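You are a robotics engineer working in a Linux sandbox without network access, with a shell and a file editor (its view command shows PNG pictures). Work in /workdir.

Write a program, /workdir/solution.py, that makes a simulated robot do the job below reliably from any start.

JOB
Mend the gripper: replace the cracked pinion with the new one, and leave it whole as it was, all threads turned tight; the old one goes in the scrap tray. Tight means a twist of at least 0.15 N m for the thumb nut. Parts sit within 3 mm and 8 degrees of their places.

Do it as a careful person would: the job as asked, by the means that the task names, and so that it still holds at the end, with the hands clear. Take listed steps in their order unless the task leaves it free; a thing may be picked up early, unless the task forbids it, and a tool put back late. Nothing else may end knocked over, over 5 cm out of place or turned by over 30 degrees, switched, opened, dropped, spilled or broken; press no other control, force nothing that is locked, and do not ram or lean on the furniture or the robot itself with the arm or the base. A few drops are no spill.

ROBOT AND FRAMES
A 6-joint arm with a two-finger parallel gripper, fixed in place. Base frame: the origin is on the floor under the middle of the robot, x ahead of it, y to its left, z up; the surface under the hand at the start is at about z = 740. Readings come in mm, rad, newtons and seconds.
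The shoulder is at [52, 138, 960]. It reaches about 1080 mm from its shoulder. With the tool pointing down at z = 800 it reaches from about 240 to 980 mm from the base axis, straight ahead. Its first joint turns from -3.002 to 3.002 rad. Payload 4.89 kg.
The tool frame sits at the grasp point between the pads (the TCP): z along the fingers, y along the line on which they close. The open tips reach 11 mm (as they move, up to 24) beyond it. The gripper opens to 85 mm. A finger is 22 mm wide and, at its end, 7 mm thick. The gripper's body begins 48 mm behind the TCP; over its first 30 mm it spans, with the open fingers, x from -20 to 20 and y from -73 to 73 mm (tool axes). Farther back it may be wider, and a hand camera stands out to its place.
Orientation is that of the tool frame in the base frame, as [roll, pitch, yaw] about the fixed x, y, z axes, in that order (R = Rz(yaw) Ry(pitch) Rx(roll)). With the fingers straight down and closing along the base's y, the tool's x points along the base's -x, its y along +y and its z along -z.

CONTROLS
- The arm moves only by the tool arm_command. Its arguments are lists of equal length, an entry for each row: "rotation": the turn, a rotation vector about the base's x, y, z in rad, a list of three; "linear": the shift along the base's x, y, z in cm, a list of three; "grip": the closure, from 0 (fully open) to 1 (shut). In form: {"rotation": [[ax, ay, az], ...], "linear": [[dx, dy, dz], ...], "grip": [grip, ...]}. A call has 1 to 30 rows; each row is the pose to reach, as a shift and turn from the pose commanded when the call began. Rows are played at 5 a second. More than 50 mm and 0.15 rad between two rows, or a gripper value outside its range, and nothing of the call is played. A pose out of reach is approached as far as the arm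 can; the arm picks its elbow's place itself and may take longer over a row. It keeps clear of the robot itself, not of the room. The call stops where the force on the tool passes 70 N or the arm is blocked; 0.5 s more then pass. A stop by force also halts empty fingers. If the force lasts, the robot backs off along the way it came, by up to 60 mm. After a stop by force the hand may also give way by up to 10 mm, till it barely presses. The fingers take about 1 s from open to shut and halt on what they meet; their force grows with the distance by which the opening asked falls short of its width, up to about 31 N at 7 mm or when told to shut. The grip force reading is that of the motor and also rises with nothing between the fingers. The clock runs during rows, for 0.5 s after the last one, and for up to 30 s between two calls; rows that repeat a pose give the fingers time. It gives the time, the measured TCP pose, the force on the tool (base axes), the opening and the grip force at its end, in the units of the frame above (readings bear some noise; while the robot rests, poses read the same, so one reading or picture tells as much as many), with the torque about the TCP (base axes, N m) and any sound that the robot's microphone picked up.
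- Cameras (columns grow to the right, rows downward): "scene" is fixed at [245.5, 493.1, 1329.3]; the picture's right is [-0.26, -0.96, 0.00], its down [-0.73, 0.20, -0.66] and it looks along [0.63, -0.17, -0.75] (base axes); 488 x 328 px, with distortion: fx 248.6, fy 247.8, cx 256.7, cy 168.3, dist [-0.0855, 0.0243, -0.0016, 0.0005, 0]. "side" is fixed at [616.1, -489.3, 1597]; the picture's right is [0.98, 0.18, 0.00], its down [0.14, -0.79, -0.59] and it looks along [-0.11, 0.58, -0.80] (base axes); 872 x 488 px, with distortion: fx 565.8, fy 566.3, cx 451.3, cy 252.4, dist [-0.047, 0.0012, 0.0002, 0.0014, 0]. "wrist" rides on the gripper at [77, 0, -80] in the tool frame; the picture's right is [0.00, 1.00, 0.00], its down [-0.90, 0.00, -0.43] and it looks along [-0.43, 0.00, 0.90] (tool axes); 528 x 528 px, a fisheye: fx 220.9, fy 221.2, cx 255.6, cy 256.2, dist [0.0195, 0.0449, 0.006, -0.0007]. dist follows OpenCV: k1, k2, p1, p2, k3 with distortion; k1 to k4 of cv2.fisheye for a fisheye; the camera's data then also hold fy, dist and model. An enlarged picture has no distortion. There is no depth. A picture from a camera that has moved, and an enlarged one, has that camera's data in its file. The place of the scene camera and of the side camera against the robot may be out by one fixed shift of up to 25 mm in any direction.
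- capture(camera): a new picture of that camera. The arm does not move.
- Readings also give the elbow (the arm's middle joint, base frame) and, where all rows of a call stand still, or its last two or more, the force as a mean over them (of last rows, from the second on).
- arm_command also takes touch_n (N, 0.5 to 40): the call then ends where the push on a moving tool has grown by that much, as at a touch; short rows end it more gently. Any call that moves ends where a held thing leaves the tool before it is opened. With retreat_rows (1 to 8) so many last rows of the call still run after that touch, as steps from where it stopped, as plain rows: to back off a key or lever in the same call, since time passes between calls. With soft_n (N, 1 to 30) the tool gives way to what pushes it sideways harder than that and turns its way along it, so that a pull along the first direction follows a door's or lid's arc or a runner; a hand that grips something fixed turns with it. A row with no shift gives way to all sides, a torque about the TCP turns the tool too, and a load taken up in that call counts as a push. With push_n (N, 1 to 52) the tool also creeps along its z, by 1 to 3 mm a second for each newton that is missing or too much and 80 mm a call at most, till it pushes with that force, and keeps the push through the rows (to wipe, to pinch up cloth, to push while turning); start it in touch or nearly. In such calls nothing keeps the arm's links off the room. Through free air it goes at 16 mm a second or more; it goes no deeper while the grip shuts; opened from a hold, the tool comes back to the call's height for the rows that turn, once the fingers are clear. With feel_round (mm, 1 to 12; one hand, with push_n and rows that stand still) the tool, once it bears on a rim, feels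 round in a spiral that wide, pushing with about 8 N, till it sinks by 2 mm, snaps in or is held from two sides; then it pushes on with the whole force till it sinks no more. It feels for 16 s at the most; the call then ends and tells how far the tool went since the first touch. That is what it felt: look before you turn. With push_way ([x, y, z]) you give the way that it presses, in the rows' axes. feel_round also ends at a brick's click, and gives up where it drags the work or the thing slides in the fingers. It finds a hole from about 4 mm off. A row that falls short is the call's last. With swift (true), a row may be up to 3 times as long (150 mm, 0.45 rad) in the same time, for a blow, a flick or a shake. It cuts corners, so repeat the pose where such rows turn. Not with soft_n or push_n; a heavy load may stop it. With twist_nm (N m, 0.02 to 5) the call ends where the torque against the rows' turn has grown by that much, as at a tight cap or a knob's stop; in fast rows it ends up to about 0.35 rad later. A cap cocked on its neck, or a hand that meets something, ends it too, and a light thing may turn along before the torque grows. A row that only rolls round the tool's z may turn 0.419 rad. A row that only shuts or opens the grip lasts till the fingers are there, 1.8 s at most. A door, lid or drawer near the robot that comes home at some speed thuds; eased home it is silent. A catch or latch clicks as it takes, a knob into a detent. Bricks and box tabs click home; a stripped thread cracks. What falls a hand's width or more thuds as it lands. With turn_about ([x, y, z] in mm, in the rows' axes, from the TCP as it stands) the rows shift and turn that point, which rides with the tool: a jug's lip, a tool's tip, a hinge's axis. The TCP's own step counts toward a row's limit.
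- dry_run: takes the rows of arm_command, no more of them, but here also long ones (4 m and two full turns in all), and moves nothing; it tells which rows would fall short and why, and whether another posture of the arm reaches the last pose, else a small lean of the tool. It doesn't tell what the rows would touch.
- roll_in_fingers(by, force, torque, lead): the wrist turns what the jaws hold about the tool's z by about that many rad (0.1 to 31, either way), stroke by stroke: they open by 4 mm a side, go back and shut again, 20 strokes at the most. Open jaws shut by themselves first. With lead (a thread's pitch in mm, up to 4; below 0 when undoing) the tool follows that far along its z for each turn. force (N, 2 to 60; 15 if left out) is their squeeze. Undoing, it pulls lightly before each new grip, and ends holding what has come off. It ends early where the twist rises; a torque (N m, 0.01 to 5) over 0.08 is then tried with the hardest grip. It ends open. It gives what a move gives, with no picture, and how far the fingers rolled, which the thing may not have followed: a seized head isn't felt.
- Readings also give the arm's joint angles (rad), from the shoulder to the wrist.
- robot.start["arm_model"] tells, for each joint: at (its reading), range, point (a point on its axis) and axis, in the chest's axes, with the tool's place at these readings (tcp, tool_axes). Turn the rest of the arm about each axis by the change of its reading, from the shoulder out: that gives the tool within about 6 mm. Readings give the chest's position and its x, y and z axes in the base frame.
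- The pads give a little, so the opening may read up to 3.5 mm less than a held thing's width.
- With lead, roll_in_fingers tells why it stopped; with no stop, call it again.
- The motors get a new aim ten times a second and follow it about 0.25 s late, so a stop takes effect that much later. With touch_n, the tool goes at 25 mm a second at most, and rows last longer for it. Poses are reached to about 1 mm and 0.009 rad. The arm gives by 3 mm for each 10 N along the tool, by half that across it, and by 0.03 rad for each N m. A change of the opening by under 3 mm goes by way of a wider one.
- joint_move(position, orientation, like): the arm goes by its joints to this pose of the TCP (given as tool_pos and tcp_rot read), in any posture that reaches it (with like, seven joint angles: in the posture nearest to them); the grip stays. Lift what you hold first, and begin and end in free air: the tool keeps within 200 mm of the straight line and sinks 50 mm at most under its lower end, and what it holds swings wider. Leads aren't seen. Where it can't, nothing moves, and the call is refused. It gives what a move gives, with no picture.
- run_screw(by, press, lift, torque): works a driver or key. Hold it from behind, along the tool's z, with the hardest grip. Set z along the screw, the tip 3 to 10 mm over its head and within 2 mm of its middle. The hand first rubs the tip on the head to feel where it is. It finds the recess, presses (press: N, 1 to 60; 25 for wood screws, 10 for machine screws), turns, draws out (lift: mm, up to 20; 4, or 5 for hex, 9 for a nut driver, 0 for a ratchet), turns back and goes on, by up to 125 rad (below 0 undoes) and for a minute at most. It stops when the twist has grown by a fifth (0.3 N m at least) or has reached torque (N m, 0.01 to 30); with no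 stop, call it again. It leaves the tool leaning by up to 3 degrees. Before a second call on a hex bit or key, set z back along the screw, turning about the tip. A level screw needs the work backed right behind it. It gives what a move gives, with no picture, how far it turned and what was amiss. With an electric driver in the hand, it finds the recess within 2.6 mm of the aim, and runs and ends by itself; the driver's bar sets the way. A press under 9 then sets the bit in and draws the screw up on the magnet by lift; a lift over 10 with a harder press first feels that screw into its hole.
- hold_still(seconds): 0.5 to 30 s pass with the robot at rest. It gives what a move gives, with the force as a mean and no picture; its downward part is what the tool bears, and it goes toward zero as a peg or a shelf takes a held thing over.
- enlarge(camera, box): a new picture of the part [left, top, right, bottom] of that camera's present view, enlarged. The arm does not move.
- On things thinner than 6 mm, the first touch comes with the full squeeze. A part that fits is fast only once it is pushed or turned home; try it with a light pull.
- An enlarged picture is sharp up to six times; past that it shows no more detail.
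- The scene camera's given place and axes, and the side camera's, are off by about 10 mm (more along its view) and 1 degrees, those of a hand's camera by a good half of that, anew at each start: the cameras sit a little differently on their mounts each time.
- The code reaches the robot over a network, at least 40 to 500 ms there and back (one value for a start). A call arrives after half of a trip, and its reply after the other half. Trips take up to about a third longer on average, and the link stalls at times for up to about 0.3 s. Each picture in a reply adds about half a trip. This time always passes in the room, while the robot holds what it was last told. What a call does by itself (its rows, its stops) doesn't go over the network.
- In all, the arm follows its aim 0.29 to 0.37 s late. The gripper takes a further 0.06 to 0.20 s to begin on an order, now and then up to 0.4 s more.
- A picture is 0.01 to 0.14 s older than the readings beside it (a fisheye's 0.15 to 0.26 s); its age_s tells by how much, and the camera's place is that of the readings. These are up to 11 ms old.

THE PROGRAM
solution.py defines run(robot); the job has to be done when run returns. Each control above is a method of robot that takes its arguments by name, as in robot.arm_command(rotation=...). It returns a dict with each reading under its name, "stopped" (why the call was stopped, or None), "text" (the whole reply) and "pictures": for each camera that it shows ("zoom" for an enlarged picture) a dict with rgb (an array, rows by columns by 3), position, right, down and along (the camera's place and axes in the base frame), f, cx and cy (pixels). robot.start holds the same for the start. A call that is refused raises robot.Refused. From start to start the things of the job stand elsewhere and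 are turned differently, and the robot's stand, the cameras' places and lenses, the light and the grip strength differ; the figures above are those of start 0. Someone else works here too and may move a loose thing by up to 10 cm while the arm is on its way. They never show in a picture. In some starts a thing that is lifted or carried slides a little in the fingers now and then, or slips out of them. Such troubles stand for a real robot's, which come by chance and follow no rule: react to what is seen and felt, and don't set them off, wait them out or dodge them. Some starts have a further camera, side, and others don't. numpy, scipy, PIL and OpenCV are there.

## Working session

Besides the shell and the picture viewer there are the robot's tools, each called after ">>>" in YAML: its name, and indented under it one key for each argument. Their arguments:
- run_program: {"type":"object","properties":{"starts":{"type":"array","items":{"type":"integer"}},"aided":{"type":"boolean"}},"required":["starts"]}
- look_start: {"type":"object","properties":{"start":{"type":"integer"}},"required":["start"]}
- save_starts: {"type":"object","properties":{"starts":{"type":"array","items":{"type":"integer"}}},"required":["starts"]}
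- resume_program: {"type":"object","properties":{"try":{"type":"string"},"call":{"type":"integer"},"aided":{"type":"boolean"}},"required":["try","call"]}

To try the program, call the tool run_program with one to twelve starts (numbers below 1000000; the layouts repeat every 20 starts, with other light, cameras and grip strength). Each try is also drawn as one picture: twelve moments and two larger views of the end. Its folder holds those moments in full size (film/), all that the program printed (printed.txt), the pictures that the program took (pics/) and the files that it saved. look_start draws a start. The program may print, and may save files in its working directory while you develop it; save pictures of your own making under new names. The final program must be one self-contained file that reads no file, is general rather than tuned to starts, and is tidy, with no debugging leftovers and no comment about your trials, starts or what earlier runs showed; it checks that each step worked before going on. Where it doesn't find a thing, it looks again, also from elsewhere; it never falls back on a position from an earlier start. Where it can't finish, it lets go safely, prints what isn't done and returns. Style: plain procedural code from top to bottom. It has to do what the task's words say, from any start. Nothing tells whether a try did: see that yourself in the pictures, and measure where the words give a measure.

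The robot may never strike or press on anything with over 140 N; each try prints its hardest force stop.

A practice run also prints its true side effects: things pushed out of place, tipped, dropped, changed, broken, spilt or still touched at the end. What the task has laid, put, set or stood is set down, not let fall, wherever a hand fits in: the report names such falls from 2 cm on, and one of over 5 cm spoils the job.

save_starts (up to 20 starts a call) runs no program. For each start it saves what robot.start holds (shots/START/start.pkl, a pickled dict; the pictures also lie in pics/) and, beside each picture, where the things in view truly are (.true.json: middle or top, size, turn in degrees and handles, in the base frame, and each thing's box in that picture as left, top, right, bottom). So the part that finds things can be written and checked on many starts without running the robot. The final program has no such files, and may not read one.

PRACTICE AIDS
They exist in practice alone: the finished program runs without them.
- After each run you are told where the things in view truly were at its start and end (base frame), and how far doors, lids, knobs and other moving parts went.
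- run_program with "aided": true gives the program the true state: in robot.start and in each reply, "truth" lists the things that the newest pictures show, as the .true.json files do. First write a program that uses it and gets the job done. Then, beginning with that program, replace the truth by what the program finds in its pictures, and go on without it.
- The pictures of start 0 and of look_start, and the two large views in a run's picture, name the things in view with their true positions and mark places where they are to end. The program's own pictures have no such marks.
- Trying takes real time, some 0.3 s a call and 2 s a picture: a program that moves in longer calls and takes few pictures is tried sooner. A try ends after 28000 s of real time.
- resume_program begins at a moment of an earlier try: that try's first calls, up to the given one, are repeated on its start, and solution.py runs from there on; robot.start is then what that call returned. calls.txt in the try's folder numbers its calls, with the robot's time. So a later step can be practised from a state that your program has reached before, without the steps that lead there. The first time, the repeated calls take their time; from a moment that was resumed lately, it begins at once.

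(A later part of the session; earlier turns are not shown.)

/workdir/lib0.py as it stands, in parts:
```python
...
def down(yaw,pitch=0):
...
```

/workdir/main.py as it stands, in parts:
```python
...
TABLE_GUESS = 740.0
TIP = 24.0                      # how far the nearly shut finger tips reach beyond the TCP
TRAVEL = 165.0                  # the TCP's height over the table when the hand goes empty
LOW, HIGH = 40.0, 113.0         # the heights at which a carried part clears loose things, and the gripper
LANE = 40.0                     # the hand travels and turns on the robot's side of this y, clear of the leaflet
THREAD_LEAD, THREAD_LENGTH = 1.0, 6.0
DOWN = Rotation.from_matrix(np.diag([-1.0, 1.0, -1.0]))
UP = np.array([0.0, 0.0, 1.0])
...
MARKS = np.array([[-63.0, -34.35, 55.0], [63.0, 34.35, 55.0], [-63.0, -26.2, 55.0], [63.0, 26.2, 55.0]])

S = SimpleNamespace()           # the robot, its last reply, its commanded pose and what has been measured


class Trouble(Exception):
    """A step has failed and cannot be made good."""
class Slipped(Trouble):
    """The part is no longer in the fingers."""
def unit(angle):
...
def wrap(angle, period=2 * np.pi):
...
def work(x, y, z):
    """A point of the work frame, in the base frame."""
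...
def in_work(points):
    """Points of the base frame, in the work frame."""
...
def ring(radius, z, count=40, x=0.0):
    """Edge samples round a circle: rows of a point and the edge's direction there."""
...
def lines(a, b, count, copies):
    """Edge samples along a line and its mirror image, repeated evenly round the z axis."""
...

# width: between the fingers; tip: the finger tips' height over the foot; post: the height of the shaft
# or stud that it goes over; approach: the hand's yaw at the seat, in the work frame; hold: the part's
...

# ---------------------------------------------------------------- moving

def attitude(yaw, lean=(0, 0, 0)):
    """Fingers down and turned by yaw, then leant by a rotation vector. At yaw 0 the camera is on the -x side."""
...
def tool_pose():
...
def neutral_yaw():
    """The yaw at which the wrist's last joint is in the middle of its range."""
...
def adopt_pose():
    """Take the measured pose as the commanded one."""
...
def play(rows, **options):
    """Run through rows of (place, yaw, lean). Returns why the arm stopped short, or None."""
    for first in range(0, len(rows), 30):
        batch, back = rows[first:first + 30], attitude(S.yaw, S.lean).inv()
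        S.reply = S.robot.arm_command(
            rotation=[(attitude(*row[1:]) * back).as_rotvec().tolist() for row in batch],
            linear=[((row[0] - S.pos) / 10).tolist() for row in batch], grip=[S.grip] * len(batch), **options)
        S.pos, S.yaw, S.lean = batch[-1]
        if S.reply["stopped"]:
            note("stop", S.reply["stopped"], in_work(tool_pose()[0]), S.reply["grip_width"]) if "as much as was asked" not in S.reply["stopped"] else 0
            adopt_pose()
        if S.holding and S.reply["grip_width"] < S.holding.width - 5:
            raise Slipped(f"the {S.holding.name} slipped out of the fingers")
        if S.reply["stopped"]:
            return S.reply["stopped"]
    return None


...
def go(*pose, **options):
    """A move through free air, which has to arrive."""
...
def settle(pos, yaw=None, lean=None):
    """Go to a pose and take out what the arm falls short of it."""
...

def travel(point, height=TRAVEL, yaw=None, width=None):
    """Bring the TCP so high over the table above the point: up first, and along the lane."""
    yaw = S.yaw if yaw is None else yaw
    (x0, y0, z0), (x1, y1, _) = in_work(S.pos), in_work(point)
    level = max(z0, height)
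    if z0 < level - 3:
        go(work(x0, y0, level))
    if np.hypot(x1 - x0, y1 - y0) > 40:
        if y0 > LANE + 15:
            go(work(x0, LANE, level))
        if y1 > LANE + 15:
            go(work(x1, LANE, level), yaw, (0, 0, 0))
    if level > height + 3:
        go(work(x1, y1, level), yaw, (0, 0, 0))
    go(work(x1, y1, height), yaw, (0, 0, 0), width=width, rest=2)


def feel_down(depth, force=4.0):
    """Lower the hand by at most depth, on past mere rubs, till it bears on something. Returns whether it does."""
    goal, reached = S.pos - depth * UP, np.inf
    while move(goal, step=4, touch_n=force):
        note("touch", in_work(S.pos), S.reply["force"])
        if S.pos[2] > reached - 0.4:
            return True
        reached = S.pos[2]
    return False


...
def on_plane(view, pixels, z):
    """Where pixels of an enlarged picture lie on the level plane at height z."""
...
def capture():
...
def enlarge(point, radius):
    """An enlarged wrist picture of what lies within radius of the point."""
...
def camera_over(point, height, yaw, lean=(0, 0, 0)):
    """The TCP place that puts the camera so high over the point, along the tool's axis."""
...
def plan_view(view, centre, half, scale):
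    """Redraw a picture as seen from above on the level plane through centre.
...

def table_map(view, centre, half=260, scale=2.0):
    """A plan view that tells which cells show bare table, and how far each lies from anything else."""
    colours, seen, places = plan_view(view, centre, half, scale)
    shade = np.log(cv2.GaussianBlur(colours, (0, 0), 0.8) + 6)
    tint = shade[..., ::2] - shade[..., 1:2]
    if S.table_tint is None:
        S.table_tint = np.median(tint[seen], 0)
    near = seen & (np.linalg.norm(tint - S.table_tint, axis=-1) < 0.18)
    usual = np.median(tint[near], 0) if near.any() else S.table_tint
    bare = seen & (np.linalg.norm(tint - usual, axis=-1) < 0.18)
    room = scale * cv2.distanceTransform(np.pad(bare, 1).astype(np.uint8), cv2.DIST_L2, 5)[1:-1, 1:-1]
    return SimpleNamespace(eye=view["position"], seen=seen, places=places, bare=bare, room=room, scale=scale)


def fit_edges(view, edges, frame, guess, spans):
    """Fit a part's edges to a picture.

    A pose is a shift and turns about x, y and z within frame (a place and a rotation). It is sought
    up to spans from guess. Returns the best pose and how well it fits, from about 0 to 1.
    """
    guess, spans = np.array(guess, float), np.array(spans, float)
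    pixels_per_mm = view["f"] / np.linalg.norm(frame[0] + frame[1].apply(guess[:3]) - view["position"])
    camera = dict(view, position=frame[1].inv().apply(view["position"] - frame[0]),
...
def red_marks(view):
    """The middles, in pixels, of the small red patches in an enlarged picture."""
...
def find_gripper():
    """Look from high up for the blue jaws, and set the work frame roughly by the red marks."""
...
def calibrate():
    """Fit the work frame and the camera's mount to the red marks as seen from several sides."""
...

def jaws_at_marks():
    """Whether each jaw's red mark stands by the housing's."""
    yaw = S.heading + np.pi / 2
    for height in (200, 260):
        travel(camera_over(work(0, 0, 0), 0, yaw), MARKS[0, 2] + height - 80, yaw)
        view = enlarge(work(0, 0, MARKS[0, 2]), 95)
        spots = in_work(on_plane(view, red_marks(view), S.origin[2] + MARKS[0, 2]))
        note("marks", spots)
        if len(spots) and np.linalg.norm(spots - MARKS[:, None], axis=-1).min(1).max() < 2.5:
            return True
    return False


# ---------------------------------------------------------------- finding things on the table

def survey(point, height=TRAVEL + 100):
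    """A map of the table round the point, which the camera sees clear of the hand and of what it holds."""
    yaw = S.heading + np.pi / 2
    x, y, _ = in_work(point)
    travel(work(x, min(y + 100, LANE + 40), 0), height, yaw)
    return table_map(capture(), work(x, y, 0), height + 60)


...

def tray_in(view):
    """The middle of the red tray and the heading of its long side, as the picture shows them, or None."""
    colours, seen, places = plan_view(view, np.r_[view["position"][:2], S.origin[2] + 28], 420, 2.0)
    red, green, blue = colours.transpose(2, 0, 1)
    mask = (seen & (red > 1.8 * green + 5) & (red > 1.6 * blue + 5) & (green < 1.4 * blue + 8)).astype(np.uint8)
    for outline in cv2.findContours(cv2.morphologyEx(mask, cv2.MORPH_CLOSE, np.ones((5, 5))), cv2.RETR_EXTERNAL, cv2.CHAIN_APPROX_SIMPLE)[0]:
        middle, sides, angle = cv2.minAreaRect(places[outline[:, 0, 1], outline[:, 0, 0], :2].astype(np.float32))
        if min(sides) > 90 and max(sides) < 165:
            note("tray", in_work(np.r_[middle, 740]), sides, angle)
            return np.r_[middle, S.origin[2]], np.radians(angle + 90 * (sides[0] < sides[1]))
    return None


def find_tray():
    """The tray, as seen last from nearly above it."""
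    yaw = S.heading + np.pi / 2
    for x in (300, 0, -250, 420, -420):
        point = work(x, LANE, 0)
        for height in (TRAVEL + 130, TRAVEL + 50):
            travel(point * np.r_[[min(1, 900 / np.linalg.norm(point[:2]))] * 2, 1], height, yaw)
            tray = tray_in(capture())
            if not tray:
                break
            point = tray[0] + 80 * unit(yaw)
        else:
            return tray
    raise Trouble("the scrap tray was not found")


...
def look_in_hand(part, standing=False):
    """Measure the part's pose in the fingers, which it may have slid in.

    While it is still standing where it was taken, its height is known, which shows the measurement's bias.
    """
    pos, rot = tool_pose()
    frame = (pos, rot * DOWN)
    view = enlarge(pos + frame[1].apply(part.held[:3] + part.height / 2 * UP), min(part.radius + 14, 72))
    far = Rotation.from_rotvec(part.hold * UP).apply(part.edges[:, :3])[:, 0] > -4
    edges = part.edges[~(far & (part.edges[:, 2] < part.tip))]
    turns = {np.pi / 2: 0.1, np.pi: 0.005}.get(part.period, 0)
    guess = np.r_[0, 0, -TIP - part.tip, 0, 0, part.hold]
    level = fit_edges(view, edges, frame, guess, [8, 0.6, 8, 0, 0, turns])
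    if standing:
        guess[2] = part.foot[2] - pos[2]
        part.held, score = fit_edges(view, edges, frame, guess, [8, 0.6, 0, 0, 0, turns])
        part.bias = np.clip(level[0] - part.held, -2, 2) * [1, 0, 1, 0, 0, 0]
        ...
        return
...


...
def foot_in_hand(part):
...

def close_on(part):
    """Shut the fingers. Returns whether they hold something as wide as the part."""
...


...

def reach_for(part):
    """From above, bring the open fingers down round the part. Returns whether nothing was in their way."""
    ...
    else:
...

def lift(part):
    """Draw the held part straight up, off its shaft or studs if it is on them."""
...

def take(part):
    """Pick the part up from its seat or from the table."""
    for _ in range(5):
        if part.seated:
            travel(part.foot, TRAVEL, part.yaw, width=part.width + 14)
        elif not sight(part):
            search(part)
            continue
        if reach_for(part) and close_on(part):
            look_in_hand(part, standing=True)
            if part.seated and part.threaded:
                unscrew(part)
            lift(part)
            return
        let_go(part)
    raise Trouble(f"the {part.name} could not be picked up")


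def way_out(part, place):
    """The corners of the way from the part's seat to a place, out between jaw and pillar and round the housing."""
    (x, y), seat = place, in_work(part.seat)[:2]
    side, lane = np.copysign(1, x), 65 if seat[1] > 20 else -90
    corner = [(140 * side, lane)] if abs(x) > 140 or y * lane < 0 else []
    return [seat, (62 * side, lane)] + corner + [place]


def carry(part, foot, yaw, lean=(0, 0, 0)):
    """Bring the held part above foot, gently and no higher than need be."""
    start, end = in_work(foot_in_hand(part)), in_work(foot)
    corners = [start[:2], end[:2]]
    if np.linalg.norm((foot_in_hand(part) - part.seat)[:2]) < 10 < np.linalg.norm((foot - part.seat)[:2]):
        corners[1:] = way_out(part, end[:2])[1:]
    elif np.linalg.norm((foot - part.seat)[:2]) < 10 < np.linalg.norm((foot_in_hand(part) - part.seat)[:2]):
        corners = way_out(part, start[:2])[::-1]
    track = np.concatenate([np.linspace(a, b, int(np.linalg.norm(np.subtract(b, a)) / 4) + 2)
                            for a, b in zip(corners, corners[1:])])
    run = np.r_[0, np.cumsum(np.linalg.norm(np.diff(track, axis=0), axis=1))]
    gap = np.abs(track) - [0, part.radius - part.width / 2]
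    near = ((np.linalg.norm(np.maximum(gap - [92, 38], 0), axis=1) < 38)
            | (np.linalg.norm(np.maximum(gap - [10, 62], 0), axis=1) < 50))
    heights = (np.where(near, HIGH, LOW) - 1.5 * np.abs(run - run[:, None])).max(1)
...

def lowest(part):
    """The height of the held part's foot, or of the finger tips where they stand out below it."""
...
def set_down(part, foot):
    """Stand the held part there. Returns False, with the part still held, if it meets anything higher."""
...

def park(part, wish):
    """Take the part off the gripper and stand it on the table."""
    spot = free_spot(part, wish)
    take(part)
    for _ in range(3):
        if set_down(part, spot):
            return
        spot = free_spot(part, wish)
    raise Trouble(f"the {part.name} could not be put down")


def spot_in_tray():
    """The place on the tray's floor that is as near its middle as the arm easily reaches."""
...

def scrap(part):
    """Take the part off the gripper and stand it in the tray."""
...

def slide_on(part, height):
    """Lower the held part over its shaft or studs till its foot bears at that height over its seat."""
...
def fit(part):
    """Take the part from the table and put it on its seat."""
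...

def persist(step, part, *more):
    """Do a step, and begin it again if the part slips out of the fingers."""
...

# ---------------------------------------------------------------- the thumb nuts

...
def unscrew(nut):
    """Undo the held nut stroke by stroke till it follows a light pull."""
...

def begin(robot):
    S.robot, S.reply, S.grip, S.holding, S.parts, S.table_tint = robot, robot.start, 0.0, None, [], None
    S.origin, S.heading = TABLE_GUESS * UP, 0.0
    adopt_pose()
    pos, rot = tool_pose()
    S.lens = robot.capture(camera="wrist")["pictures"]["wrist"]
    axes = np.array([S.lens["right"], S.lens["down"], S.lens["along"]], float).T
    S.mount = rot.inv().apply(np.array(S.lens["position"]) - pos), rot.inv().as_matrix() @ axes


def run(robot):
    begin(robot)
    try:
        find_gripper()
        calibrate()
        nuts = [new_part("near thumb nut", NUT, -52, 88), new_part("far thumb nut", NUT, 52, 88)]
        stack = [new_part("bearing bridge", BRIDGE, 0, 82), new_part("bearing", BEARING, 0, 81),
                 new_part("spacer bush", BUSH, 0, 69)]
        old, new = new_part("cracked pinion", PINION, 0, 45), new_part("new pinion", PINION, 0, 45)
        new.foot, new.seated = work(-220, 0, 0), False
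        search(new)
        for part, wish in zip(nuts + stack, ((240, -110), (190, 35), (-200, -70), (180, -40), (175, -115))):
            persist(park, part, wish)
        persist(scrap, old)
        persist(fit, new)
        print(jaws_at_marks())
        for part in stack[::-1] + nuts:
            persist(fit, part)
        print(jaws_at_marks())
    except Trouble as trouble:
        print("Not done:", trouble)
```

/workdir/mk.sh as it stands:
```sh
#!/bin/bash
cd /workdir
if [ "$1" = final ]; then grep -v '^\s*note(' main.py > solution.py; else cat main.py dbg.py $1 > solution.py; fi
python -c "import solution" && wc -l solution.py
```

View /workdir/pics/m1.png

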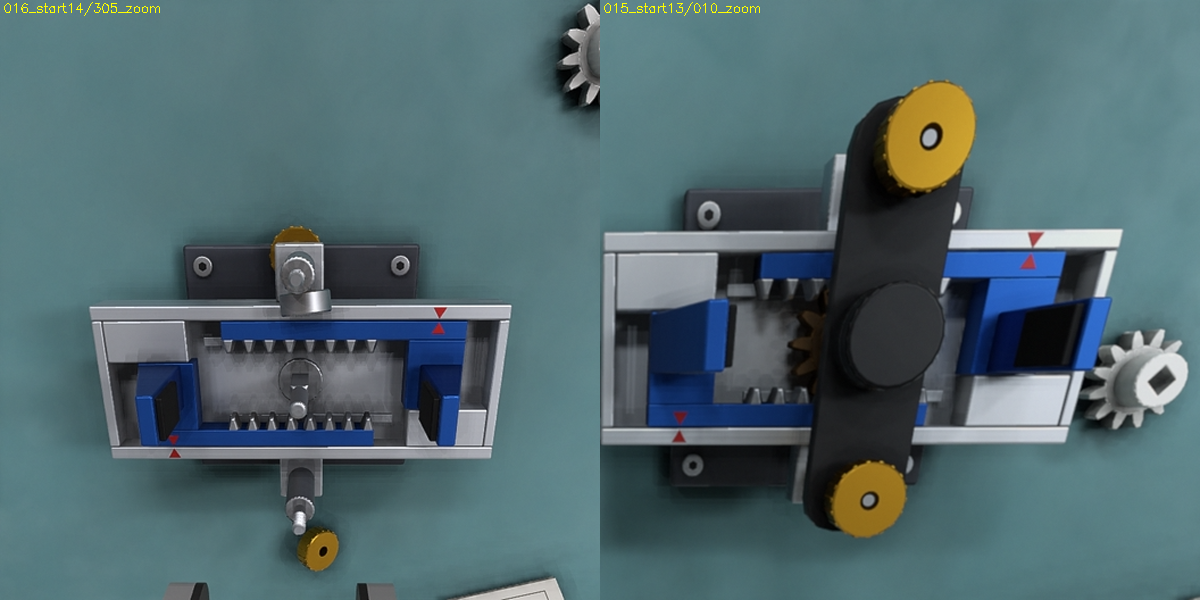

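```bash
cd /workdir && cat > edit1.py <<'EOF'
import re
s = open('main.py').read()

def swap(start, end, new):
    """replace from marker start up to (not including) marker end"""
    global s
    i = s.index(start); j = s.index(end, i + 1) if end else len(s)
    s = s[:i] + new + s[j:]

def rep(a, b):
    global s
    assert s.count(a) == 1, (a, s.count(a))
    s = s.replace(a, b)

swap('TRAVEL = 165.0', 'THREAD_LEAD', '''WRIST = 242.0                   # how far the wrist's middle lies behind the TCP
TRAVEL, OVER = 165.0, 320.0     # the TCP's heights over the table that clear the gripper, and the leaflet
LOW = 36.0                      # the height at which a carried part clears loose things and the tray's rim
FAR = 90.0                      # the leaflet stands beyond this y
''')
rep('''
S = SimpleNamespace() ''', '''
# What stays of the gripper, as boxes in the work frame: x, y, half length, half width, top.
BOXES = [(0, 0, 65, 62, 8), (0, 0, 92, 38, 55), (0, 0, 10, 62, 55), (0, 0, 5, 5, 92),
         (0, -52, 7, 7, 82), (0, 52, 7, 7, 82), (0, -52, 3, 3, 102), (0, 52, 3, 3, 102),
         (-63, 0, 15, 13, 108), (63, 0, 15, 13, 108)]

S = SimpleNamespace() ''')

swap('# width: between the fingers', '# ---------------------------------------------------------------- moving', '''# width: between the fingers; radius, length: its half extents; grip, tip: the heights over the foot of what
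# the pads bear on and of the finger tips; post: the height of the shaft or stud that it goes over;
# approach: the hand's yaw at the seat, in the work frame; hold: its yaw in the hand; period: the turn after
# which it looks the same, 0 if it is round; steps: its cylinders as radius, bottom and top;
# rests: the tilts at which it may lie after a fall.
NUT = dict(width=26, radius=13, length=13, height=15.3, grip=10.6, tip=3.0, post=102, approach=np.pi / 2, hold=0, period=0,
           bore=3.37, steps=[(6, 0, 6), (13, 6, 15.3)], rests=np.radians([0, 40, 90, 180]),
           edges=np.r_[ring(3.37, 15.3), ring(12.4, 15.3, 60), ring(13, 14.7)])
BRIDGE = dict(width=36, radius=18, length=66, height=20, grip=3, tip=1.2, post=102, approach=np.pi / 2, hold=0, period=np.pi,
              steps=[(18, 0, 6)], rests=[0],
              edges=np.r_[ring(3.5, 6, 24, 52), ring(3.5, 6, 24, -52), ring(16, 19.4, 24),
                          lines((22, 18, 6), (50, 18, 6), 10, 2), lines((66, 1, 6), (66, 4, 6), 4, 2)])
BEARING = dict(width=22, radius=11, length=11, height=9, grip=4.5, tip=1.5, post=92, approach=np.pi / 4, hold=0, period=0,
               bore=4.55, steps=[(11, 0, 9)], rests=np.radians([0, 40, 90]),
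               edges=np.r_[ring(4.55, 9, 24), ring(6.4, 9), ring(8.8, 9, 60), ring(11, 8.3)])
BUSH = dict(width=17, radius=8.5, length=8.5, height=12, grip=6, tip=2.0, post=92, approach=np.pi / 4, hold=0, period=0,
            bore=4.6, steps=[(8.5, 0, 12)], rests=np.radians([0, 90]),
            edges=np.r_[ring(4.6, 12), ring(7.8, 12), ring(8.5, 11.3)])
PINION = dict(width=22, radius=21, length=21, height=24, grip=17, tip=13.0, post=92, approach=np.pi / 4, hold=np.pi / 4,
              period=np.pi / 2, steps=[(21, 0, 10), (11, 10, 24)], rests=[0],
              edges=np.r_[lines((4.6, 0.4, 24), (4.6, 4, 24), 8, 4), ring(11, 23.4), ring(11, 10, 24), ring(14, 10, 24),
                          lines((15, 2.35, 10), (17.5, 2.05, 10), 2, 12), lines((18.5, 1.8, 10), (20.4, 1.1, 10), 2, 12)])


def new_part(name, kind, y, z, warm):
    """A part whose seat is at (0, y, z) in the work frame; warm tells brass and brown from grey and black.

    foot, yaw and tilt tell where it lies, how the hand is to take it, and how far its top leans toward
    that hand's camera; held is its pose in the fingers.
    """
    part = SimpleNamespace(name=name, seat=work(0, y, z), seated=True, lost=False, tilt=0.0, held=None,
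                           bias=np.zeros(6), threaded=kind is NUT, warm=warm, **kind)
    part.foot, part.yaw = part.seat, S.heading + part.approach
    S.parts.append(part)
    return part


def grip_height(part, tilt):
    """How high the gripped stretch of the part has its middle when the part rests at that tilt."""
    return max(radius * abs(np.sin(tilt)) + (part.grip - z) * np.cos(tilt) for radius, *ends in part.steps for z in ends)


def resting_edges(part, tilt):
    """The edges that show from above when the part rests with its top tilted toward -x."""
    if not tilt:
        return part.edges
    edges = np.concatenate([ring(part.bore, 0, 24), ring(part.bore, part.height, 24)] + [
        np.r_[ring(radius, low), ring(radius, high), lines((0, radius, low + 1), (0, radius, high - 1), int(high - low), 1)]
        for radius, low, high in part.steps])
    turn = Rotation.from_rotvec([0, -tilt, 0])
    rays = edges[:, None, :3] + np.arange(3, 30)[:, None] * turn.inv().apply(UP)
    off, z = np.hypot(rays[..., 0], rays[..., 1]), rays[..., 2]
    hidden = np.any([(part.bore - 0.2 < off) & (off < radius + 0.2) & (low - 0.01 < z) & (z < high + 0.01)
                     for radius, low, high in part.steps], (0, 2))
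    return np.c_[turn.apply(edges[~hidden, :3] - part.grip * UP) + grip_height(part, tilt) * UP, turn.apply(edges[~hidden, 3:])]


def off_part(part, points, yaw=0.0):
    """How far points, counted from the part's foot, lie outside its outline."""
    along = np.clip(points @ unit(yaw), part.radius - part.length, part.length - part.radius)
    return np.linalg.norm((points - along[..., None] * unit(yaw))[..., :2], axis=-1) - part.radius


# ---------------------------------------------------------------- keeping clear

def patch(x0, x1, y0, y1, z):
    """Points that cover a rectangle and its mirror image across the x axis."""
    x, y = np.meshgrid(*(np.linspace(a, b, int((b - a) / 5) + 2) for a, b in ((x0, x1), (y0, y1))))
    return np.c_[np.r_[x, x].ravel(), np.r_[y, -y].ravel(), np.full(2 * x.size, z)]


def hand_outline(opening):
    """Points on the fingers, their links, the camera and the wrist, in the tool frame."""
    pad = opening / 2
    return np.concatenate([patch(*slab) for slab in (
        (-11, 11, pad, pad + 7, TIP), (-11, 11, pad, pad + 13, 17), (-12, 12, pad, pad + 13, -3),
        (-14, 14, pad, pad + 31, -22), (-18, 18, 0, pad + 38, -45), (-20, 20, 0, 68, -72),
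        (-55, 90, 0, 17, -82), (-38, 38, 0, 38, -100), (-55, 96, 0, 17, -115), (-38, 38, 0, 38, -180),
        (-55, 55, 0, 55, -WRIST))])


def gripper_height(points, margin):
    """How high the gripper stands under these points, or within margin of them."""
    x, y, _ = np.moveaxis(in_work(points), -1, 0)
    boxes = BOXES + [(0, in_work(part.seat)[1], part.radius, part.length, in_work(part.seat)[2] + part.height)
                     for part in S.parts if part.seated]
    return np.max([top * ((np.abs(x - cx) < dx + margin) & (np.abs(y - cy) < dy + margin)) for cx, cy, dx, dy, top in boxes], 0)


def headroom(points, margin, plan=None):
    """How far the points stay above the table, the gripper and the things on a plan of the table.

    A thing counts as rising steeply from its outline, as the leaflet does; before the leaflet all are low.
    """
    ground = gripper_height(points, margin)
    if plan:
        cells = ((points - plan.places[0, 0]) / plan.scale)[:, 1::-1]
        inside = map_coordinates(plan.depth, cells.T, order=1, cval=-99) + margin
        ground = np.maximum(ground, np.minimum(12 + 2 * inside, np.where(in_work(points)[:, 1] > FAR, 270, 26)) * (inside > 0))
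    return (points[:, 2] - S.origin[2] - ground).min()


def within_reach(pos, rot=DOWN):
    """The TCP place nearest to pos, and as high, that the arm easily reaches."""
    wrist = pos - rot.apply(WRIST * UP) - S.shoulder
    out = np.linalg.norm(wrist[:2])
    return pos + wrist * [1, 1, 0] * (np.clip(out, 270, 105 + np.sqrt(800 ** 2 - wrist[2] ** 2)) / out - 1)


''')

rep('''        if S.holding and S.reply["grip_width"] < S.holding.width - 5:''', '''        if S.holding and S.reply["grip_width"] < S.held_width - 5:''')

swap('def travel(', 'def feel_down', '''def travel(point, height=TRAVEL, yaw=None, width=None):
    """Bring the TCP so high over the point, or as near as the arm reaches; at the far side, over the leaflet."""
    yaw = S.yaw if yaw is None else yaw
    goal = np.r_[point[:2], S.origin[2] + height]
    level = max(S.pos[2], goal[2])
    if max(in_work(S.pos)[1], in_work(goal)[1]) > FAR and np.linalg.norm((goal - S.pos)[:2]) > 20:
        level = max(level, S.origin[2] + OVER)
    if level > S.pos[2] + 3:
        go(within_reach(np.r_[S.pos[:2], level]))
    if level > goal[2] + 3:
        go(within_reach(np.r_[goal[:2], level]), yaw, (0, 0, 0))
    go(within_reach(goal), yaw, (0, 0, 0), width=width, rest=2)


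''')

swap('def table_map(', 'def fit_edges', '''def depth_in(cells, scale):
    """How deep each cell lies within the marked ones; below 0 outside them."""
    inside, outside = (cv2.distanceTransform(mask.astype(np.uint8), cv2.DIST_L2, 5) for mask in (cells, ~cells))
    return scale * np.clip(inside - outside, -200, 200)


def table_map(view, centre, half=330, scale=2.0):
    """A plan view that tells which cells show bare table, and which show things other than the gripper."""
    colours, seen, places = plan_view(view, centre, half, scale)
    shade = np.log(cv2.GaussianBlur(colours, (0, 0), 0.8) + 6)
    tint = shade[..., ::2] - shade[..., 1:2]
    if S.table_tint is None:
        S.table_tint = np.median(tint[seen], 0)
    near = seen & (np.linalg.norm(tint - S.table_tint, axis=-1) < 0.18)
    usual = np.median(tint[near], 0) if near.any() else S.table_tint
    bare = seen & (np.linalg.norm(tint - usual, axis=-1) < 0.18)
    _, labels, stats, _ = cv2.connectedComponentsWithStats(bare.astype(np.uint8), connectivity=4)
    bare &= stats[labels, 4] * scale ** 2 > 3000
    rays = (view["position"] - places) / (view["position"][2] - centre[2])
    things = seen & ~bare
    for z in (7, 25, 40, 54, 68, 81, 91, 101, 107):
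        things &= gripper_height(places + z * rays, 4) < z
    return SimpleNamespace(eye=view["position"], seen=seen, places=places, bare=bare, things=things,
                           warmth=shade[..., 0] - shade[..., 2], depth=depth_in(things, scale), scale=scale)


''')

swap('def jaws_at_marks', '# ---------------------------------------------------------------- finding things', '''def jaw_offsets():
    """How far along x each jaw's red mark stands from the housing's."""
    yaw = S.heading + np.pi / 2
    for height, y in ((175, 0), (235, 0), (200, -40)):
        travel(camera_over(work(0, y, 0), 0, yaw), height, yaw)
        view = enlarge(work(0, 0, MARKS[0, 2]), 105)
        spots = in_work(on_plane(view, red_marks(view), S.origin[2] + MARKS[0, 2]))
        offsets = [[dx for dx, dy, _ in spots - mark if abs(dy) < 3 and abs(dx) < 35] for mark in MARKS]
        note("marks", offsets)
        if all(offsets):
            nearest = np.array([min(found, key=abs) for found in offsets])
            return nearest[2:] - nearest[:2]
    raise Trouble("the jaws' red marks cannot be seen")


''')

swap('def survey(', 'def tray_in', '''def survey(point):
    """A map of the table round the point, which the camera sees from high up and clear of the hand."""
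    yaw = S.heading + np.pi / 2
    travel(point + 100 * unit(yaw), OVER, yaw)
    return table_map(capture(), np.r_[point[:2], S.origin[2]])


def cells_of(part, plan):
    """The cells of a plan that the part covers where it lies."""
    middle = part.foot + (part.foot[2] + part.height / 2 - S.origin[2]) * (part.foot - plan.eye) / (plan.eye - part.foot)[2]
    return off_part(part, plan.places - middle, part.yaw) < 3 + part.height / 4


def likely_places(part, plan):
    """Where the plan shows something of the part's size and colour, other than the parts whose places are known."""
    things = plan.things | ~plan.seen
    for other in S.parts:
        if other is not part and not other.seated:
            things &= ~cells_of(other, plan)

    def wider_than(cells, radius):
        disc = cv2.getStructuringElement(cv2.MORPH_ELLIPSE, (2 * int(radius / plan.scale) + 1,) * 2)
        return cv2.morphologyEx(cells.astype(np.uint8), cv2.MORPH_OPEN, disc) > 0

    small = wider_than(things & plan.seen & ~wider_than(things, part.radius + 14), 4)
    count, labels = cv2.connectedComponents(small.astype(np.uint8))
    found = []
    for cells in (labels == i for i in range(1, count)):
        middle, size = plan.places[cells].mean(0), cells.sum() * plan.scale ** 2 / (np.pi * part.radius * part.length)
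        note("  blob", in_work(middle), size, np.median(plan.warmth[cells])) if 0.2 < size < 4 else 0
        if (0.3 < size < 3.5 and (np.median(plan.warmth[cells]) > 0.45) == part.warm
                and np.linalg.norm(within_reach(middle) - middle) < 100):
            toward = plan.eye - middle
            found.append(middle + toward * [1, 1, 0] * part.height / 2 / toward[2])
    return found


def fit_place(part, view, foot, yaw, span, tilt=0.0, turns=0.0):
    """Fit the resting part to a picture, up to span from foot. Returns the fit's score, foot, yaw and tilt."""
    turned = Rotation.from_rotvec(yaw * UP)
    pose, score = fit_edges(view, resting_edges(part, tilt), (foot, turned), [0, 0, 0, 0, 0, part.hold], [span, span, 0, 0, 0, turns])
    note("  fit", part.name, in_work(foot + turned.apply(pose[:3])), "tilt", round(np.degrees(tilt)), "yaw", round(np.degrees(wrap(yaw + pose[5] - part.hold - S.heading))), score)
    return score, foot + turned.apply(pose[:3]), yaw + pose[5] - part.hold, tilt


def accept(part, fits, least):
    """Take the best of the fits as the part's place, if it is good enough."""
    score, *place = max(fits, key=lambda fit: fit[0])
    if score >= least:
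        part.foot, part.yaw, part.tilt = place
    return score >= least


def look_down_on(foot, yaw, radius, width=None):
    travel(foot, OVER if in_work(foot)[1] > FAR else TRAVEL, yaw, width)
    return enlarge(foot + 8 * UP, radius)


def still_there(part):
    """Measure the part afresh where it was left. Returns whether it still stands upright there."""
    view = look_down_on(part.foot, part.yaw, part.length + 15, part.width + 14)
    fits = [fit_place(part, view, part.foot, part.yaw, 5, tilt, 0.08 * bool(part.period))
            for tilt in part.rests if abs(np.sin(tilt)) < 0.01]
    return accept(part, fits, 0.4) and not part.tilt


def found_at(part, place):
    """Whether the part lies about there on the table, whichever way up."""
    yaw = S.heading + np.pi / 2
    view = look_down_on(place, yaw, part.length + 20, 85)
    return accept(part, [fit_place(part, view, place, yaw, 7, tilt, np.pi if np.sin(tilt) > 0.01 else part.period / 2)
                         for tilt in part.rests], 0.38)


def found_on_gripper(part):
    """Whether the part lies flat on its shaft or stud, on the racks or on the base plate."""
    yaw, post = S.heading + part.approach, part.seat + THREAD_LENGTH * part.threaded * UP
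    view = look_down_on(work(0, 20, 55), S.heading + np.pi / 2, 125, 85)
    fits = [fit_place(part, view, post, yaw, 0.8)]
    if not part.period:
        fits += [fit_place(part, view, work(0, y, z), yaw, 75) for y, z in ((0, 55), (-20, 8))]
    found = accept(part, fits, 0.42 if part.period else 0.55)
    part.seated = found and np.linalg.norm((part.foot - post)[:2]) < 3
    if part.seated:
        part.foot, part.yaw = post, yaw
    return found


def locate(part):
    """Look for the part round its last known place, then all over the table."""
    last = part.foot
    lookouts = [last] + [work(x, y, 0) for y in (-40, 230) for x in (-220, 220, 0, -440, 440)]
    for point in lookouts:
        for place in sorted(likely_places(part, survey(point)), key=lambda place: np.linalg.norm(place - last))[:4]:
            if found_at(part, place):
                return
        if point is last and np.linalg.norm(in_work(last)[:2]) < 170 and found_on_gripper(part):
            return
    raise Trouble(f"the {part.name} was not found")


def free_spot(part, wish, yaw, lean=0.0):
    """A bare place on the table near the wish, where the hand has room to put the part down at that yaw and lean."""
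    rot = attitude(yaw, lean * unit(yaw + np.pi / 2))
    tcp = part.grip * UP - rot.apply((TIP + part.tip - part.grip) * UP) + 11 * abs(np.sin(lean)) * UP
    hand = tcp + rot.apply(hand_outline(part.width + 14))
    for x, y in (wish, (-wish[0], wish[1]), (-350, -30), (350, -30)):
        plan = survey(work(x, y, 0))
        along = np.round((part.length - part.radius) * unit(yaw)[1::-1] / plan.scale).astype(int)
        room = np.min([np.roll(depth_in(plan.bare, plan.scale), side * along, (0, 1)) for side in (-1, 0, 1)], 0)
        local = in_work(plan.places)
        good = (room > part.radius + 28) & (local[..., 1] < FAR - 5)
        good[1::2], good[:, 1::2] = False, False
        cost = np.linalg.norm(local[good] - [x, y, 0], axis=-1)
        for spot in plan.places[good][np.argsort(cost)]:
            if np.allclose(within_reach(spot + tcp + 150 * UP, rot), spot + tcp + 150 * UP) and headroom(spot + hand, 8, plan) > 0:
                return spot
    raise Trouble(f"there is no free place for the {part.name}")


''')

rep('''            travel(point * np.r_[[min(1, 900 / np.linalg.norm(point[:2]))] * 2, 1], height, yaw)''', '''            travel(point, height, yaw)''')
rep('''        point = work(x, LANE, 0)
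''', '''        point = work(x, 40, 0)
''')
rep('''min(part.radius + 14, 72))''', '''min(part.length + 14, 72))''')

swap('def close_on', 'def reach_for', '''def close_on(part, least=None):
    """Shut the fingers. Returns whether they hold something as wide as the part, or as its least extent."""
    go(width=0)
    if S.reply["finger_force"] < 15:
        go(rest=2)
    if not (least or part.width) - 3.5 < S.reply["grip_width"] < part.width + (5 if least else 2):
        return False
    S.holding, S.held_width, part.held = part, S.reply["grip_width"], np.r_[0, 0, -TIP - part.tip, 0, 0, part.hold]
    return True


def let_go(part, gap=14):
    S.holding = None
    go(width=part.width + gap)
    if S.reply["grip_width"] < part.width + gap / 2:
        go(rest=2)


''')

swap('def take(', 'def lowest', '''def take(part):
    """Pick the part up from its seat or from the table."""
    if not part.seated and not still_there(part):
        search(part)
        if not still_there(part):
            raise Trouble(f"the {part.name} does not stay where it was found")
    if part.seated:
        travel(part.foot, TRAVEL, part.yaw, width=part.width + 14)
    if not (reach_for(part) and close_on(part)):
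        let_go(part)
        raise Trouble(f"the {part.name} could not be picked up")
    look_in_hand(part, standing=True)
    if part.seated and part.threaded:
        unscrew(part)
    lift(part)


def route(part, start, end):
    """Closely spaced points along the shortest way that leads as little as may be over the gripper."""
    def spaced(corners):
        return np.concatenate([np.linspace(a, b, int(np.linalg.norm(b - a) / 3) + 2) for a, b in zip(corners, corners[1:])])

    start, end = (np.r_[point[:2], S.origin[2]] for point in (start, end))
    corners = [work(x, y, 0) for x in (-135, -38, 38, 135) for y in (-88, 86)]
    tracks = [spaced([start, *via, end]) for count in range(3) for via in itertools.permutations(corners, count)]
    return min(tracks, key=lambda track: len(track) + 5 * (gripper_height(track, part.length) > 0).sum())


def carry(part, foot, yaw, lean=(0, 0, 0), plan=None):
    """Bring the held part above foot, gently and no higher than need be."""
    underside = patch(-part.length, part.length, 0, part.radius, 0)
    underside = Rotation.from_euler("XYZ", part.held[3:]).apply(underside[off_part(part, underside) < 2]) + part.held[:3]
    outline = np.r_[hand_outline(S.held_width), DOWN.apply(underside)]
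    track = route(part, foot_in_hand(part), foot)
    turns = np.linspace(np.r_[S.yaw, S.lean], np.r_[yaw, lean], len(track))
    places, heights = [], []
    for point, turn in zip(track, turns):
        rot = attitude(turn[0], turn[1:])
        places.append(point - (rot * DOWN).apply(part.held[:3]))
        heights.append(max(LOW, 9 - headroom(places[-1] + rot.apply(outline), 6, plan)))
    run = np.r_[0, np.cumsum(np.linalg.norm(np.diff(track, axis=0), axis=1))]
    heights = (np.array(heights) - 3 * np.abs(run - run[:, None])).max(1)
    path = np.r_[[np.r_[S.pos, S.yaw, S.lean]], np.c_[np.array(places) + heights[:, None] * UP, turns]]
    steps = np.diff(path, axis=0)
    clock = np.r_[0, np.cumsum(np.maximum(np.linalg.norm(steps[:, :3], axis=1) / 13, np.linalg.norm(steps[:, 3:], axis=1) / 0.12))]
    ticks = np.r_[np.linspace(0, clock[-1], int(clock[-1]) + 2)[1:], clock[-1], clock[-1]]
    rows = np.array([np.interp(ticks, clock, column) for column in path.T]).T
    note("carry", part.name, len(rows), np.c_[in_work(track)[:, :2], heights][np.linspace(0, len(track) - 1, 7).astype(int)].round().astype(int).tolist())
    why = play([(row[:3], row[3], row[4:]) for row in rows])
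    if why:
        raise Trouble(f"the arm was stopped while it carried the {part.name}: {why}")


''')

swap('def park(', 'def spot_in_tray', '''def park(part, wish):
    """Take the part off the gripper and stand it on the table, unless a slip has left it standing there."""
    if not part.seated:
        return
    spot = free_spot(part, wish, S.heading + np.pi / 2)
    take(part)
    if not set_down(part, spot):
        raise Trouble(f"the {part.name} could not be put down")


''')

swap('def scrap(', 'def slide_on', '''def lies_in_tray(part):
    """Whether something of the part's size and brown colour shows within the tray's rim."""
    middle, heading = find_tray()
    colours, _, places = plan_view(enlarge(middle + 10 * UP, 90), middle + 10 * UP, 80, 1.0)
    red, green, blue = colours.transpose(2, 0, 1)
    inside = (np.abs((places - middle) @ unit(heading)) < 62) & (np.abs((places - middle) @ unit(heading + np.pi / 2)) < 52)
    brown = inside & (red > green) & (green > 0.45 * red) & (green > 1.35 * blue + 2)
    note("in tray", brown.sum() / (np.pi * part.radius ** 2))
    return brown.sum() > 0.3 * np.pi * part.radius ** 2


def scrap(part):
    """Take the part off the gripper and stand it in the tray."""
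    spot = spot_in_tray()
    take(part)
    if not set_down(part, spot) or not lies_in_tray(part):
        raise Trouble(f"the {part.name} did not get into the tray")


def set_jaws():
    """Slide the loose jaws to their red marks, where they have left them."""
    for _ in range(3):
        offsets = jaw_offsets()
        if np.abs(offsets).max() < 1.0:
            return
        for x, offset in zip((-57, 57), offsets):
            if abs(offset) > 0.7:
                travel(work(x + offset, 0, 0), TRAVEL, S.heading + np.pi * (x > 0), width=44)
                settle(work(x + offset, 0, 96 + TIP))
                go(width=18, rest=2)
                settle(work(x, 0, 96 + TIP))
                go(width=44, rest=2)
    if np.abs(jaw_offsets()).max() > 2:
        raise Trouble("the jaws do not go to their marks")


''')

swap('def persist(', '# ---------------------------------------------------------------- the thumb nuts', '''# ---------------------------------------------------------------- after a slip

def best_grasp(part, plan):
    """How to take the part as it lies: the TCP's place, the hand's yaw, and its leans in taking and in putting down.

    A lean is about the line on which the fingers close, and raises the camera. The best grasp leaves the
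    part most nearly upright, leans least and has room to spare.
    """
    middle, hand = part.foot + grip_height(part, part.tilt) * UP, hand_outline(part.width + 12)
    options = []
    for turn, lean in itertools.product(np.arange(0, 2 * np.pi - 0.01, part.period or np.pi / 12),
                                        np.radians([0, -11, -22, -33, 11, 22, 33])):
        yaw = neutral_yaw() + wrap(part.yaw + turn - neutral_yaw())
        rot = attitude(yaw, lean * unit(yaw + np.pi / 2))
        square = abs(np.sin(turn) * np.sin(part.tilt)) < 0.01
        tilt = part.tilt * (1 if part.tilt > 3 else np.cos(turn))
        last = np.clip(lean + tilt, -0.78, 1.08) if square else lean
        left = abs(tilt - last + lean) if square else part.tilt + 0.3 + abs(np.sin(2 * turn))
        for depth in ((3, 2, 1, 0, -1) if lean or part.tilt else (part.grip - part.tip,)):
            pos = middle + rot.apply((depth - TIP) * UP)
            points = pos + rot.apply(hand)
            if abs(yaw - neutral_yaw()) < 2.85 and np.allclose(within_reach(pos, rot), pos) and headroom(points, 2, plan) > 0.5:
                spare = sum(headroom(points, margin, plan) > 0.5 for margin in (5, 9, 15))
                cost = 4 * left + 2 * abs(lean) + 0.3 * bool(lean) - 0.15 * spare + 0.05 * abs(yaw - S.heading - part.approach)
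                options.append((cost, pos, yaw, lean, last))
                break
    if not options:
        raise Trouble(f"the hand cannot get at the {part.name}")
    return min(options, key=lambda option: option[0])[1:]


def move_clear(part, plan, pos, yaw, lean, last):
    """Take the part with that grasp, and put it down in the open with the hand at its last lean."""
    spot = free_spot(part, (-230, -80), S.heading, last)
    travel(pos, TRAVEL, yaw, width=part.width + 12)
    go(np.r_[pos[:2], S.pos[2]], lean=lean * unit(yaw + np.pi / 2))
    settle(pos + 20 * UP)
    if feel_down(20):
        go(S.pos + UP)
    if not close_on(part, min(part.width, part.height)):
        note("missed", S.reply["grip_width"])
        let_go(part, 12)
        return
    at, rot = tool_pose()
    part.held = np.r_[(rot * DOWN).inv().apply(part.foot - at), 0, -lean, 0]
    across = unit(S.heading + np.pi / 2)
    carry(part, spot, S.heading, lean * across, plan)
    ahead = attitude(S.heading, last * across).apply(UP)
    go(spot + (part.length / 2 + 20) * UP - (TIP - 2) * ahead, lean=last * across, step=10)
    feel_down(part.length / 2 + 24)
    note("released", in_work(S.pos + (TIP - 2) * ahead), np.degrees(last), S.reply["grip_width"])
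    let_go(part, 9)
    part.foot = spot
    go(S.pos - 30 * ahead + 10 * UP, step=10)
    go(S.pos + 60 * UP, lean=(0, 0, 0))


def search(part):
    """Find the part, and see to it that it is on its seat or upright on the table where the hand can take it."""
    for _ in range(7):
        part.seated = False
        locate(part)
        if part.seated:
            break
        plan = survey(part.foot)
        plan.depth = depth_in(plan.things & ~cells_of(part, plan), plan.scale)
        pos, yaw, lean, last = best_grasp(part, plan)
        note("grasp", part.name, in_work(part.foot), np.degrees([part.tilt, wrap(yaw - S.heading), lean, last]), TRUTH(part))
        if not (part.tilt or lean or part.foot[2] > S.origin[2] + 2):
            part.yaw = yaw
            break
        move_clear(part, plan, pos, yaw, lean, last)
    else:
        raise Trouble(f"the {part.name} could not be stood up")
    part.lost = False


def free_hand():
    """Leave what is held on its shaft or stud if it is on one, else on the table, and lift the hand."""
    part = S.holding
    if part:
        foot = foot_in_hand(part)
        if np.linalg.norm((foot - part.seat)[:2]) > 4 or in_work(foot)[2] > part.post - 2:
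            yaw = S.heading + np.pi / 2
            carry(part, free_spot(part, (-200, -80), yaw), yaw)
            feel_down(in_work(foot_in_hand(part))[2] + 10)
        part.foot = foot_in_hand(part)
        let_go(part, 10)
    travel(S.pos)


def persist(step, part, *more):
    """Do a step; where the part slips or the step fails, find the part again and begin the step anew."""
    for attempt in range(6):
        try:
            if S.holding:
                free_hand()
            if part.lost and step is scrap and lies_in_tray(part):
                return
            if part.lost:
                search(part)
            return step(part, *more)
        except Trouble as trouble:
            note("TROUBLE", trouble, in_work(S.pos))
            print(f"{str(trouble).capitalize()}; trying again." if attempt < 5 else "", end="\\n" * (attempt < 5))
            if isinstance(trouble, Slipped):
                S.holding, part.foot = None, foot_in_hand(part)
                S.reply = S.robot.hold_still(seconds=3)
            part.lost, reason = True, trouble
    raise reason


''')

swap('def begin(', None, '''def begin(robot):
    S.robot, S.reply, S.grip, S.holding, S.parts, S.table_tint = robot, robot.start, 0.0, None, [], None
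    S.origin, S.heading = TABLE_GUESS * UP, 0.0
    S.shoulder = np.add(robot.start["chest position"], ARM_MODEL(robot)["point"][0])
    adopt_pose()
    pos, rot = tool_pose()
    S.lens = robot.capture(camera="wrist")["pictures"]["wrist"]
    axes = np.array([S.lens["right"], S.lens["down"], S.lens["along"]], float).T
    S.mount = rot.inv().apply(np.array(S.lens["position"]) - pos), rot.inv().as_matrix() @ axes


def run(robot):
    begin(robot)
    try:
        find_gripper()
        calibrate()
        nuts = [new_part("near thumb nut", NUT, -52, 88, True), new_part("far thumb nut", NUT, 52, 88, True)]
        stack = [new_part("bearing bridge", BRIDGE, 0, 82, False), new_part("bearing", BEARING, 0, 81, False),
                 new_part("spacer bush", BUSH, 0, 69, True)]
        old, new = new_part("cracked pinion", PINION, 0, 45, True), new_part("new pinion", PINION, 0, 45, False)
        new.foot, new.seated = work(-220, 0, 0), False
        search(new)
        for part, wish in zip(nuts + stack, ((0, -105), (-115, 75), (170, -5), (58, -110), (-56, -110))):
            persist(park, part, wish)
        persist(scrap, old)
        set_jaws()
        for part in [new] + stack[::-1] + nuts:
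            persist(fit, part)
        print(jaw_offsets())
    except Trouble as trouble:
        print("Not done:", trouble)
''')
open('main.py', 'w').write(s)
EOF
cp main_015.py main.py && python edit1.py && sed -i 's/ARM_MODEL(robot)\["point"\]\[0\]/robot.start.get("arm_model", {"point": [[60, 0, 0]]})["point"][0]/' main.py
cat > dbg.py <<'E'


def note(*a):
    np.set_printoptions(precision=2, suppress=True, linewidth=250, legacy="1.25")
    f = lambda x: round(float(x), 2) if isinstance(x, (float, np.floating)) else x
    with open("log.txt", "a") as out:
        print(f"[{S.reply['clock']}]", *[f(x) for x in a], file=out)


def TRUTH(part):
    if "truth" not in S.reply:
        return ""
    T = S.robot.capture(camera="wrist")["truth"]
    T = T["things"] if isinstance(T, dict) else T
    T = [(np.round(in_work(np.array(t["centre"]))), t.get("tilt")) for t in T if "centre" in t and part.name.split()[-1] == t["name"].split()[-1]]
    return ("TRUE", min(T, key=lambda t: np.linalg.norm(t[0] - in_work(part.foot)))) if T else ""
E
python -c "import numpy; print(numpy.__version__)"; grep -n "LANE\|HIGH\|sight(" main.py; ./mk.sh
```

```text
2.3.5
1160 solution.py
```

```bash
cd /workdir && cat > exp_inject.py <<'E'


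import os, sys
RNG = np.random.default_rng(int.from_bytes(os.urandom(4), "little"))
CHANCE = {"nut": 0.55, "bearing": 0.4, "bush": 0.4, "bridge": 0.0, "pinion": 0.0}
real_play = play
DROPS = {}


def play(rows, **options):
    part = S.holding
    if (part and sys._getframe(1).f_code.co_name == "carry" and sys._getframe(2).f_code.co_name != "move_clear"
            and RNG.random() < CHANCE[part.name.split()[-1]] and DROPS.get(part.name, 0) < 2):
        DROPS[part.name] = DROPS.get(part.name, 0) + 1
        rows = rows[:RNG.integers(3, len(rows) + 1)]
        if len(rows) > 30:
            real_play(rows[:-30]); rows = rows[-30:]
        back = attitude(S.yaw, S.lean).inv()
        S.reply = S.robot.arm_command(rotation=[(attitude(*r[1:]) * back).as_rotvec().tolist() for r in rows],
                                      linear=[((r[0] - S.pos) / 10).tolist() for r in rows],
                                      grip=[1] * (len(rows) - 2) + [1 - (part.width + 10) / 85] * 2)
        adopt_pose()
        S.grip = 1 - (part.width + 10) / 85
        note("INJECT", part.name, in_work(foot_in_hand(part)))
        S.robot.hold_still(seconds=6)
        note("  lies", TRUTH(part))
        raise Slipped(f"the {part.name} was let fall")
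    return real_play(rows, **options)
E
./mk.sh exp_inject.py
```

```text
1188 solution.py
```

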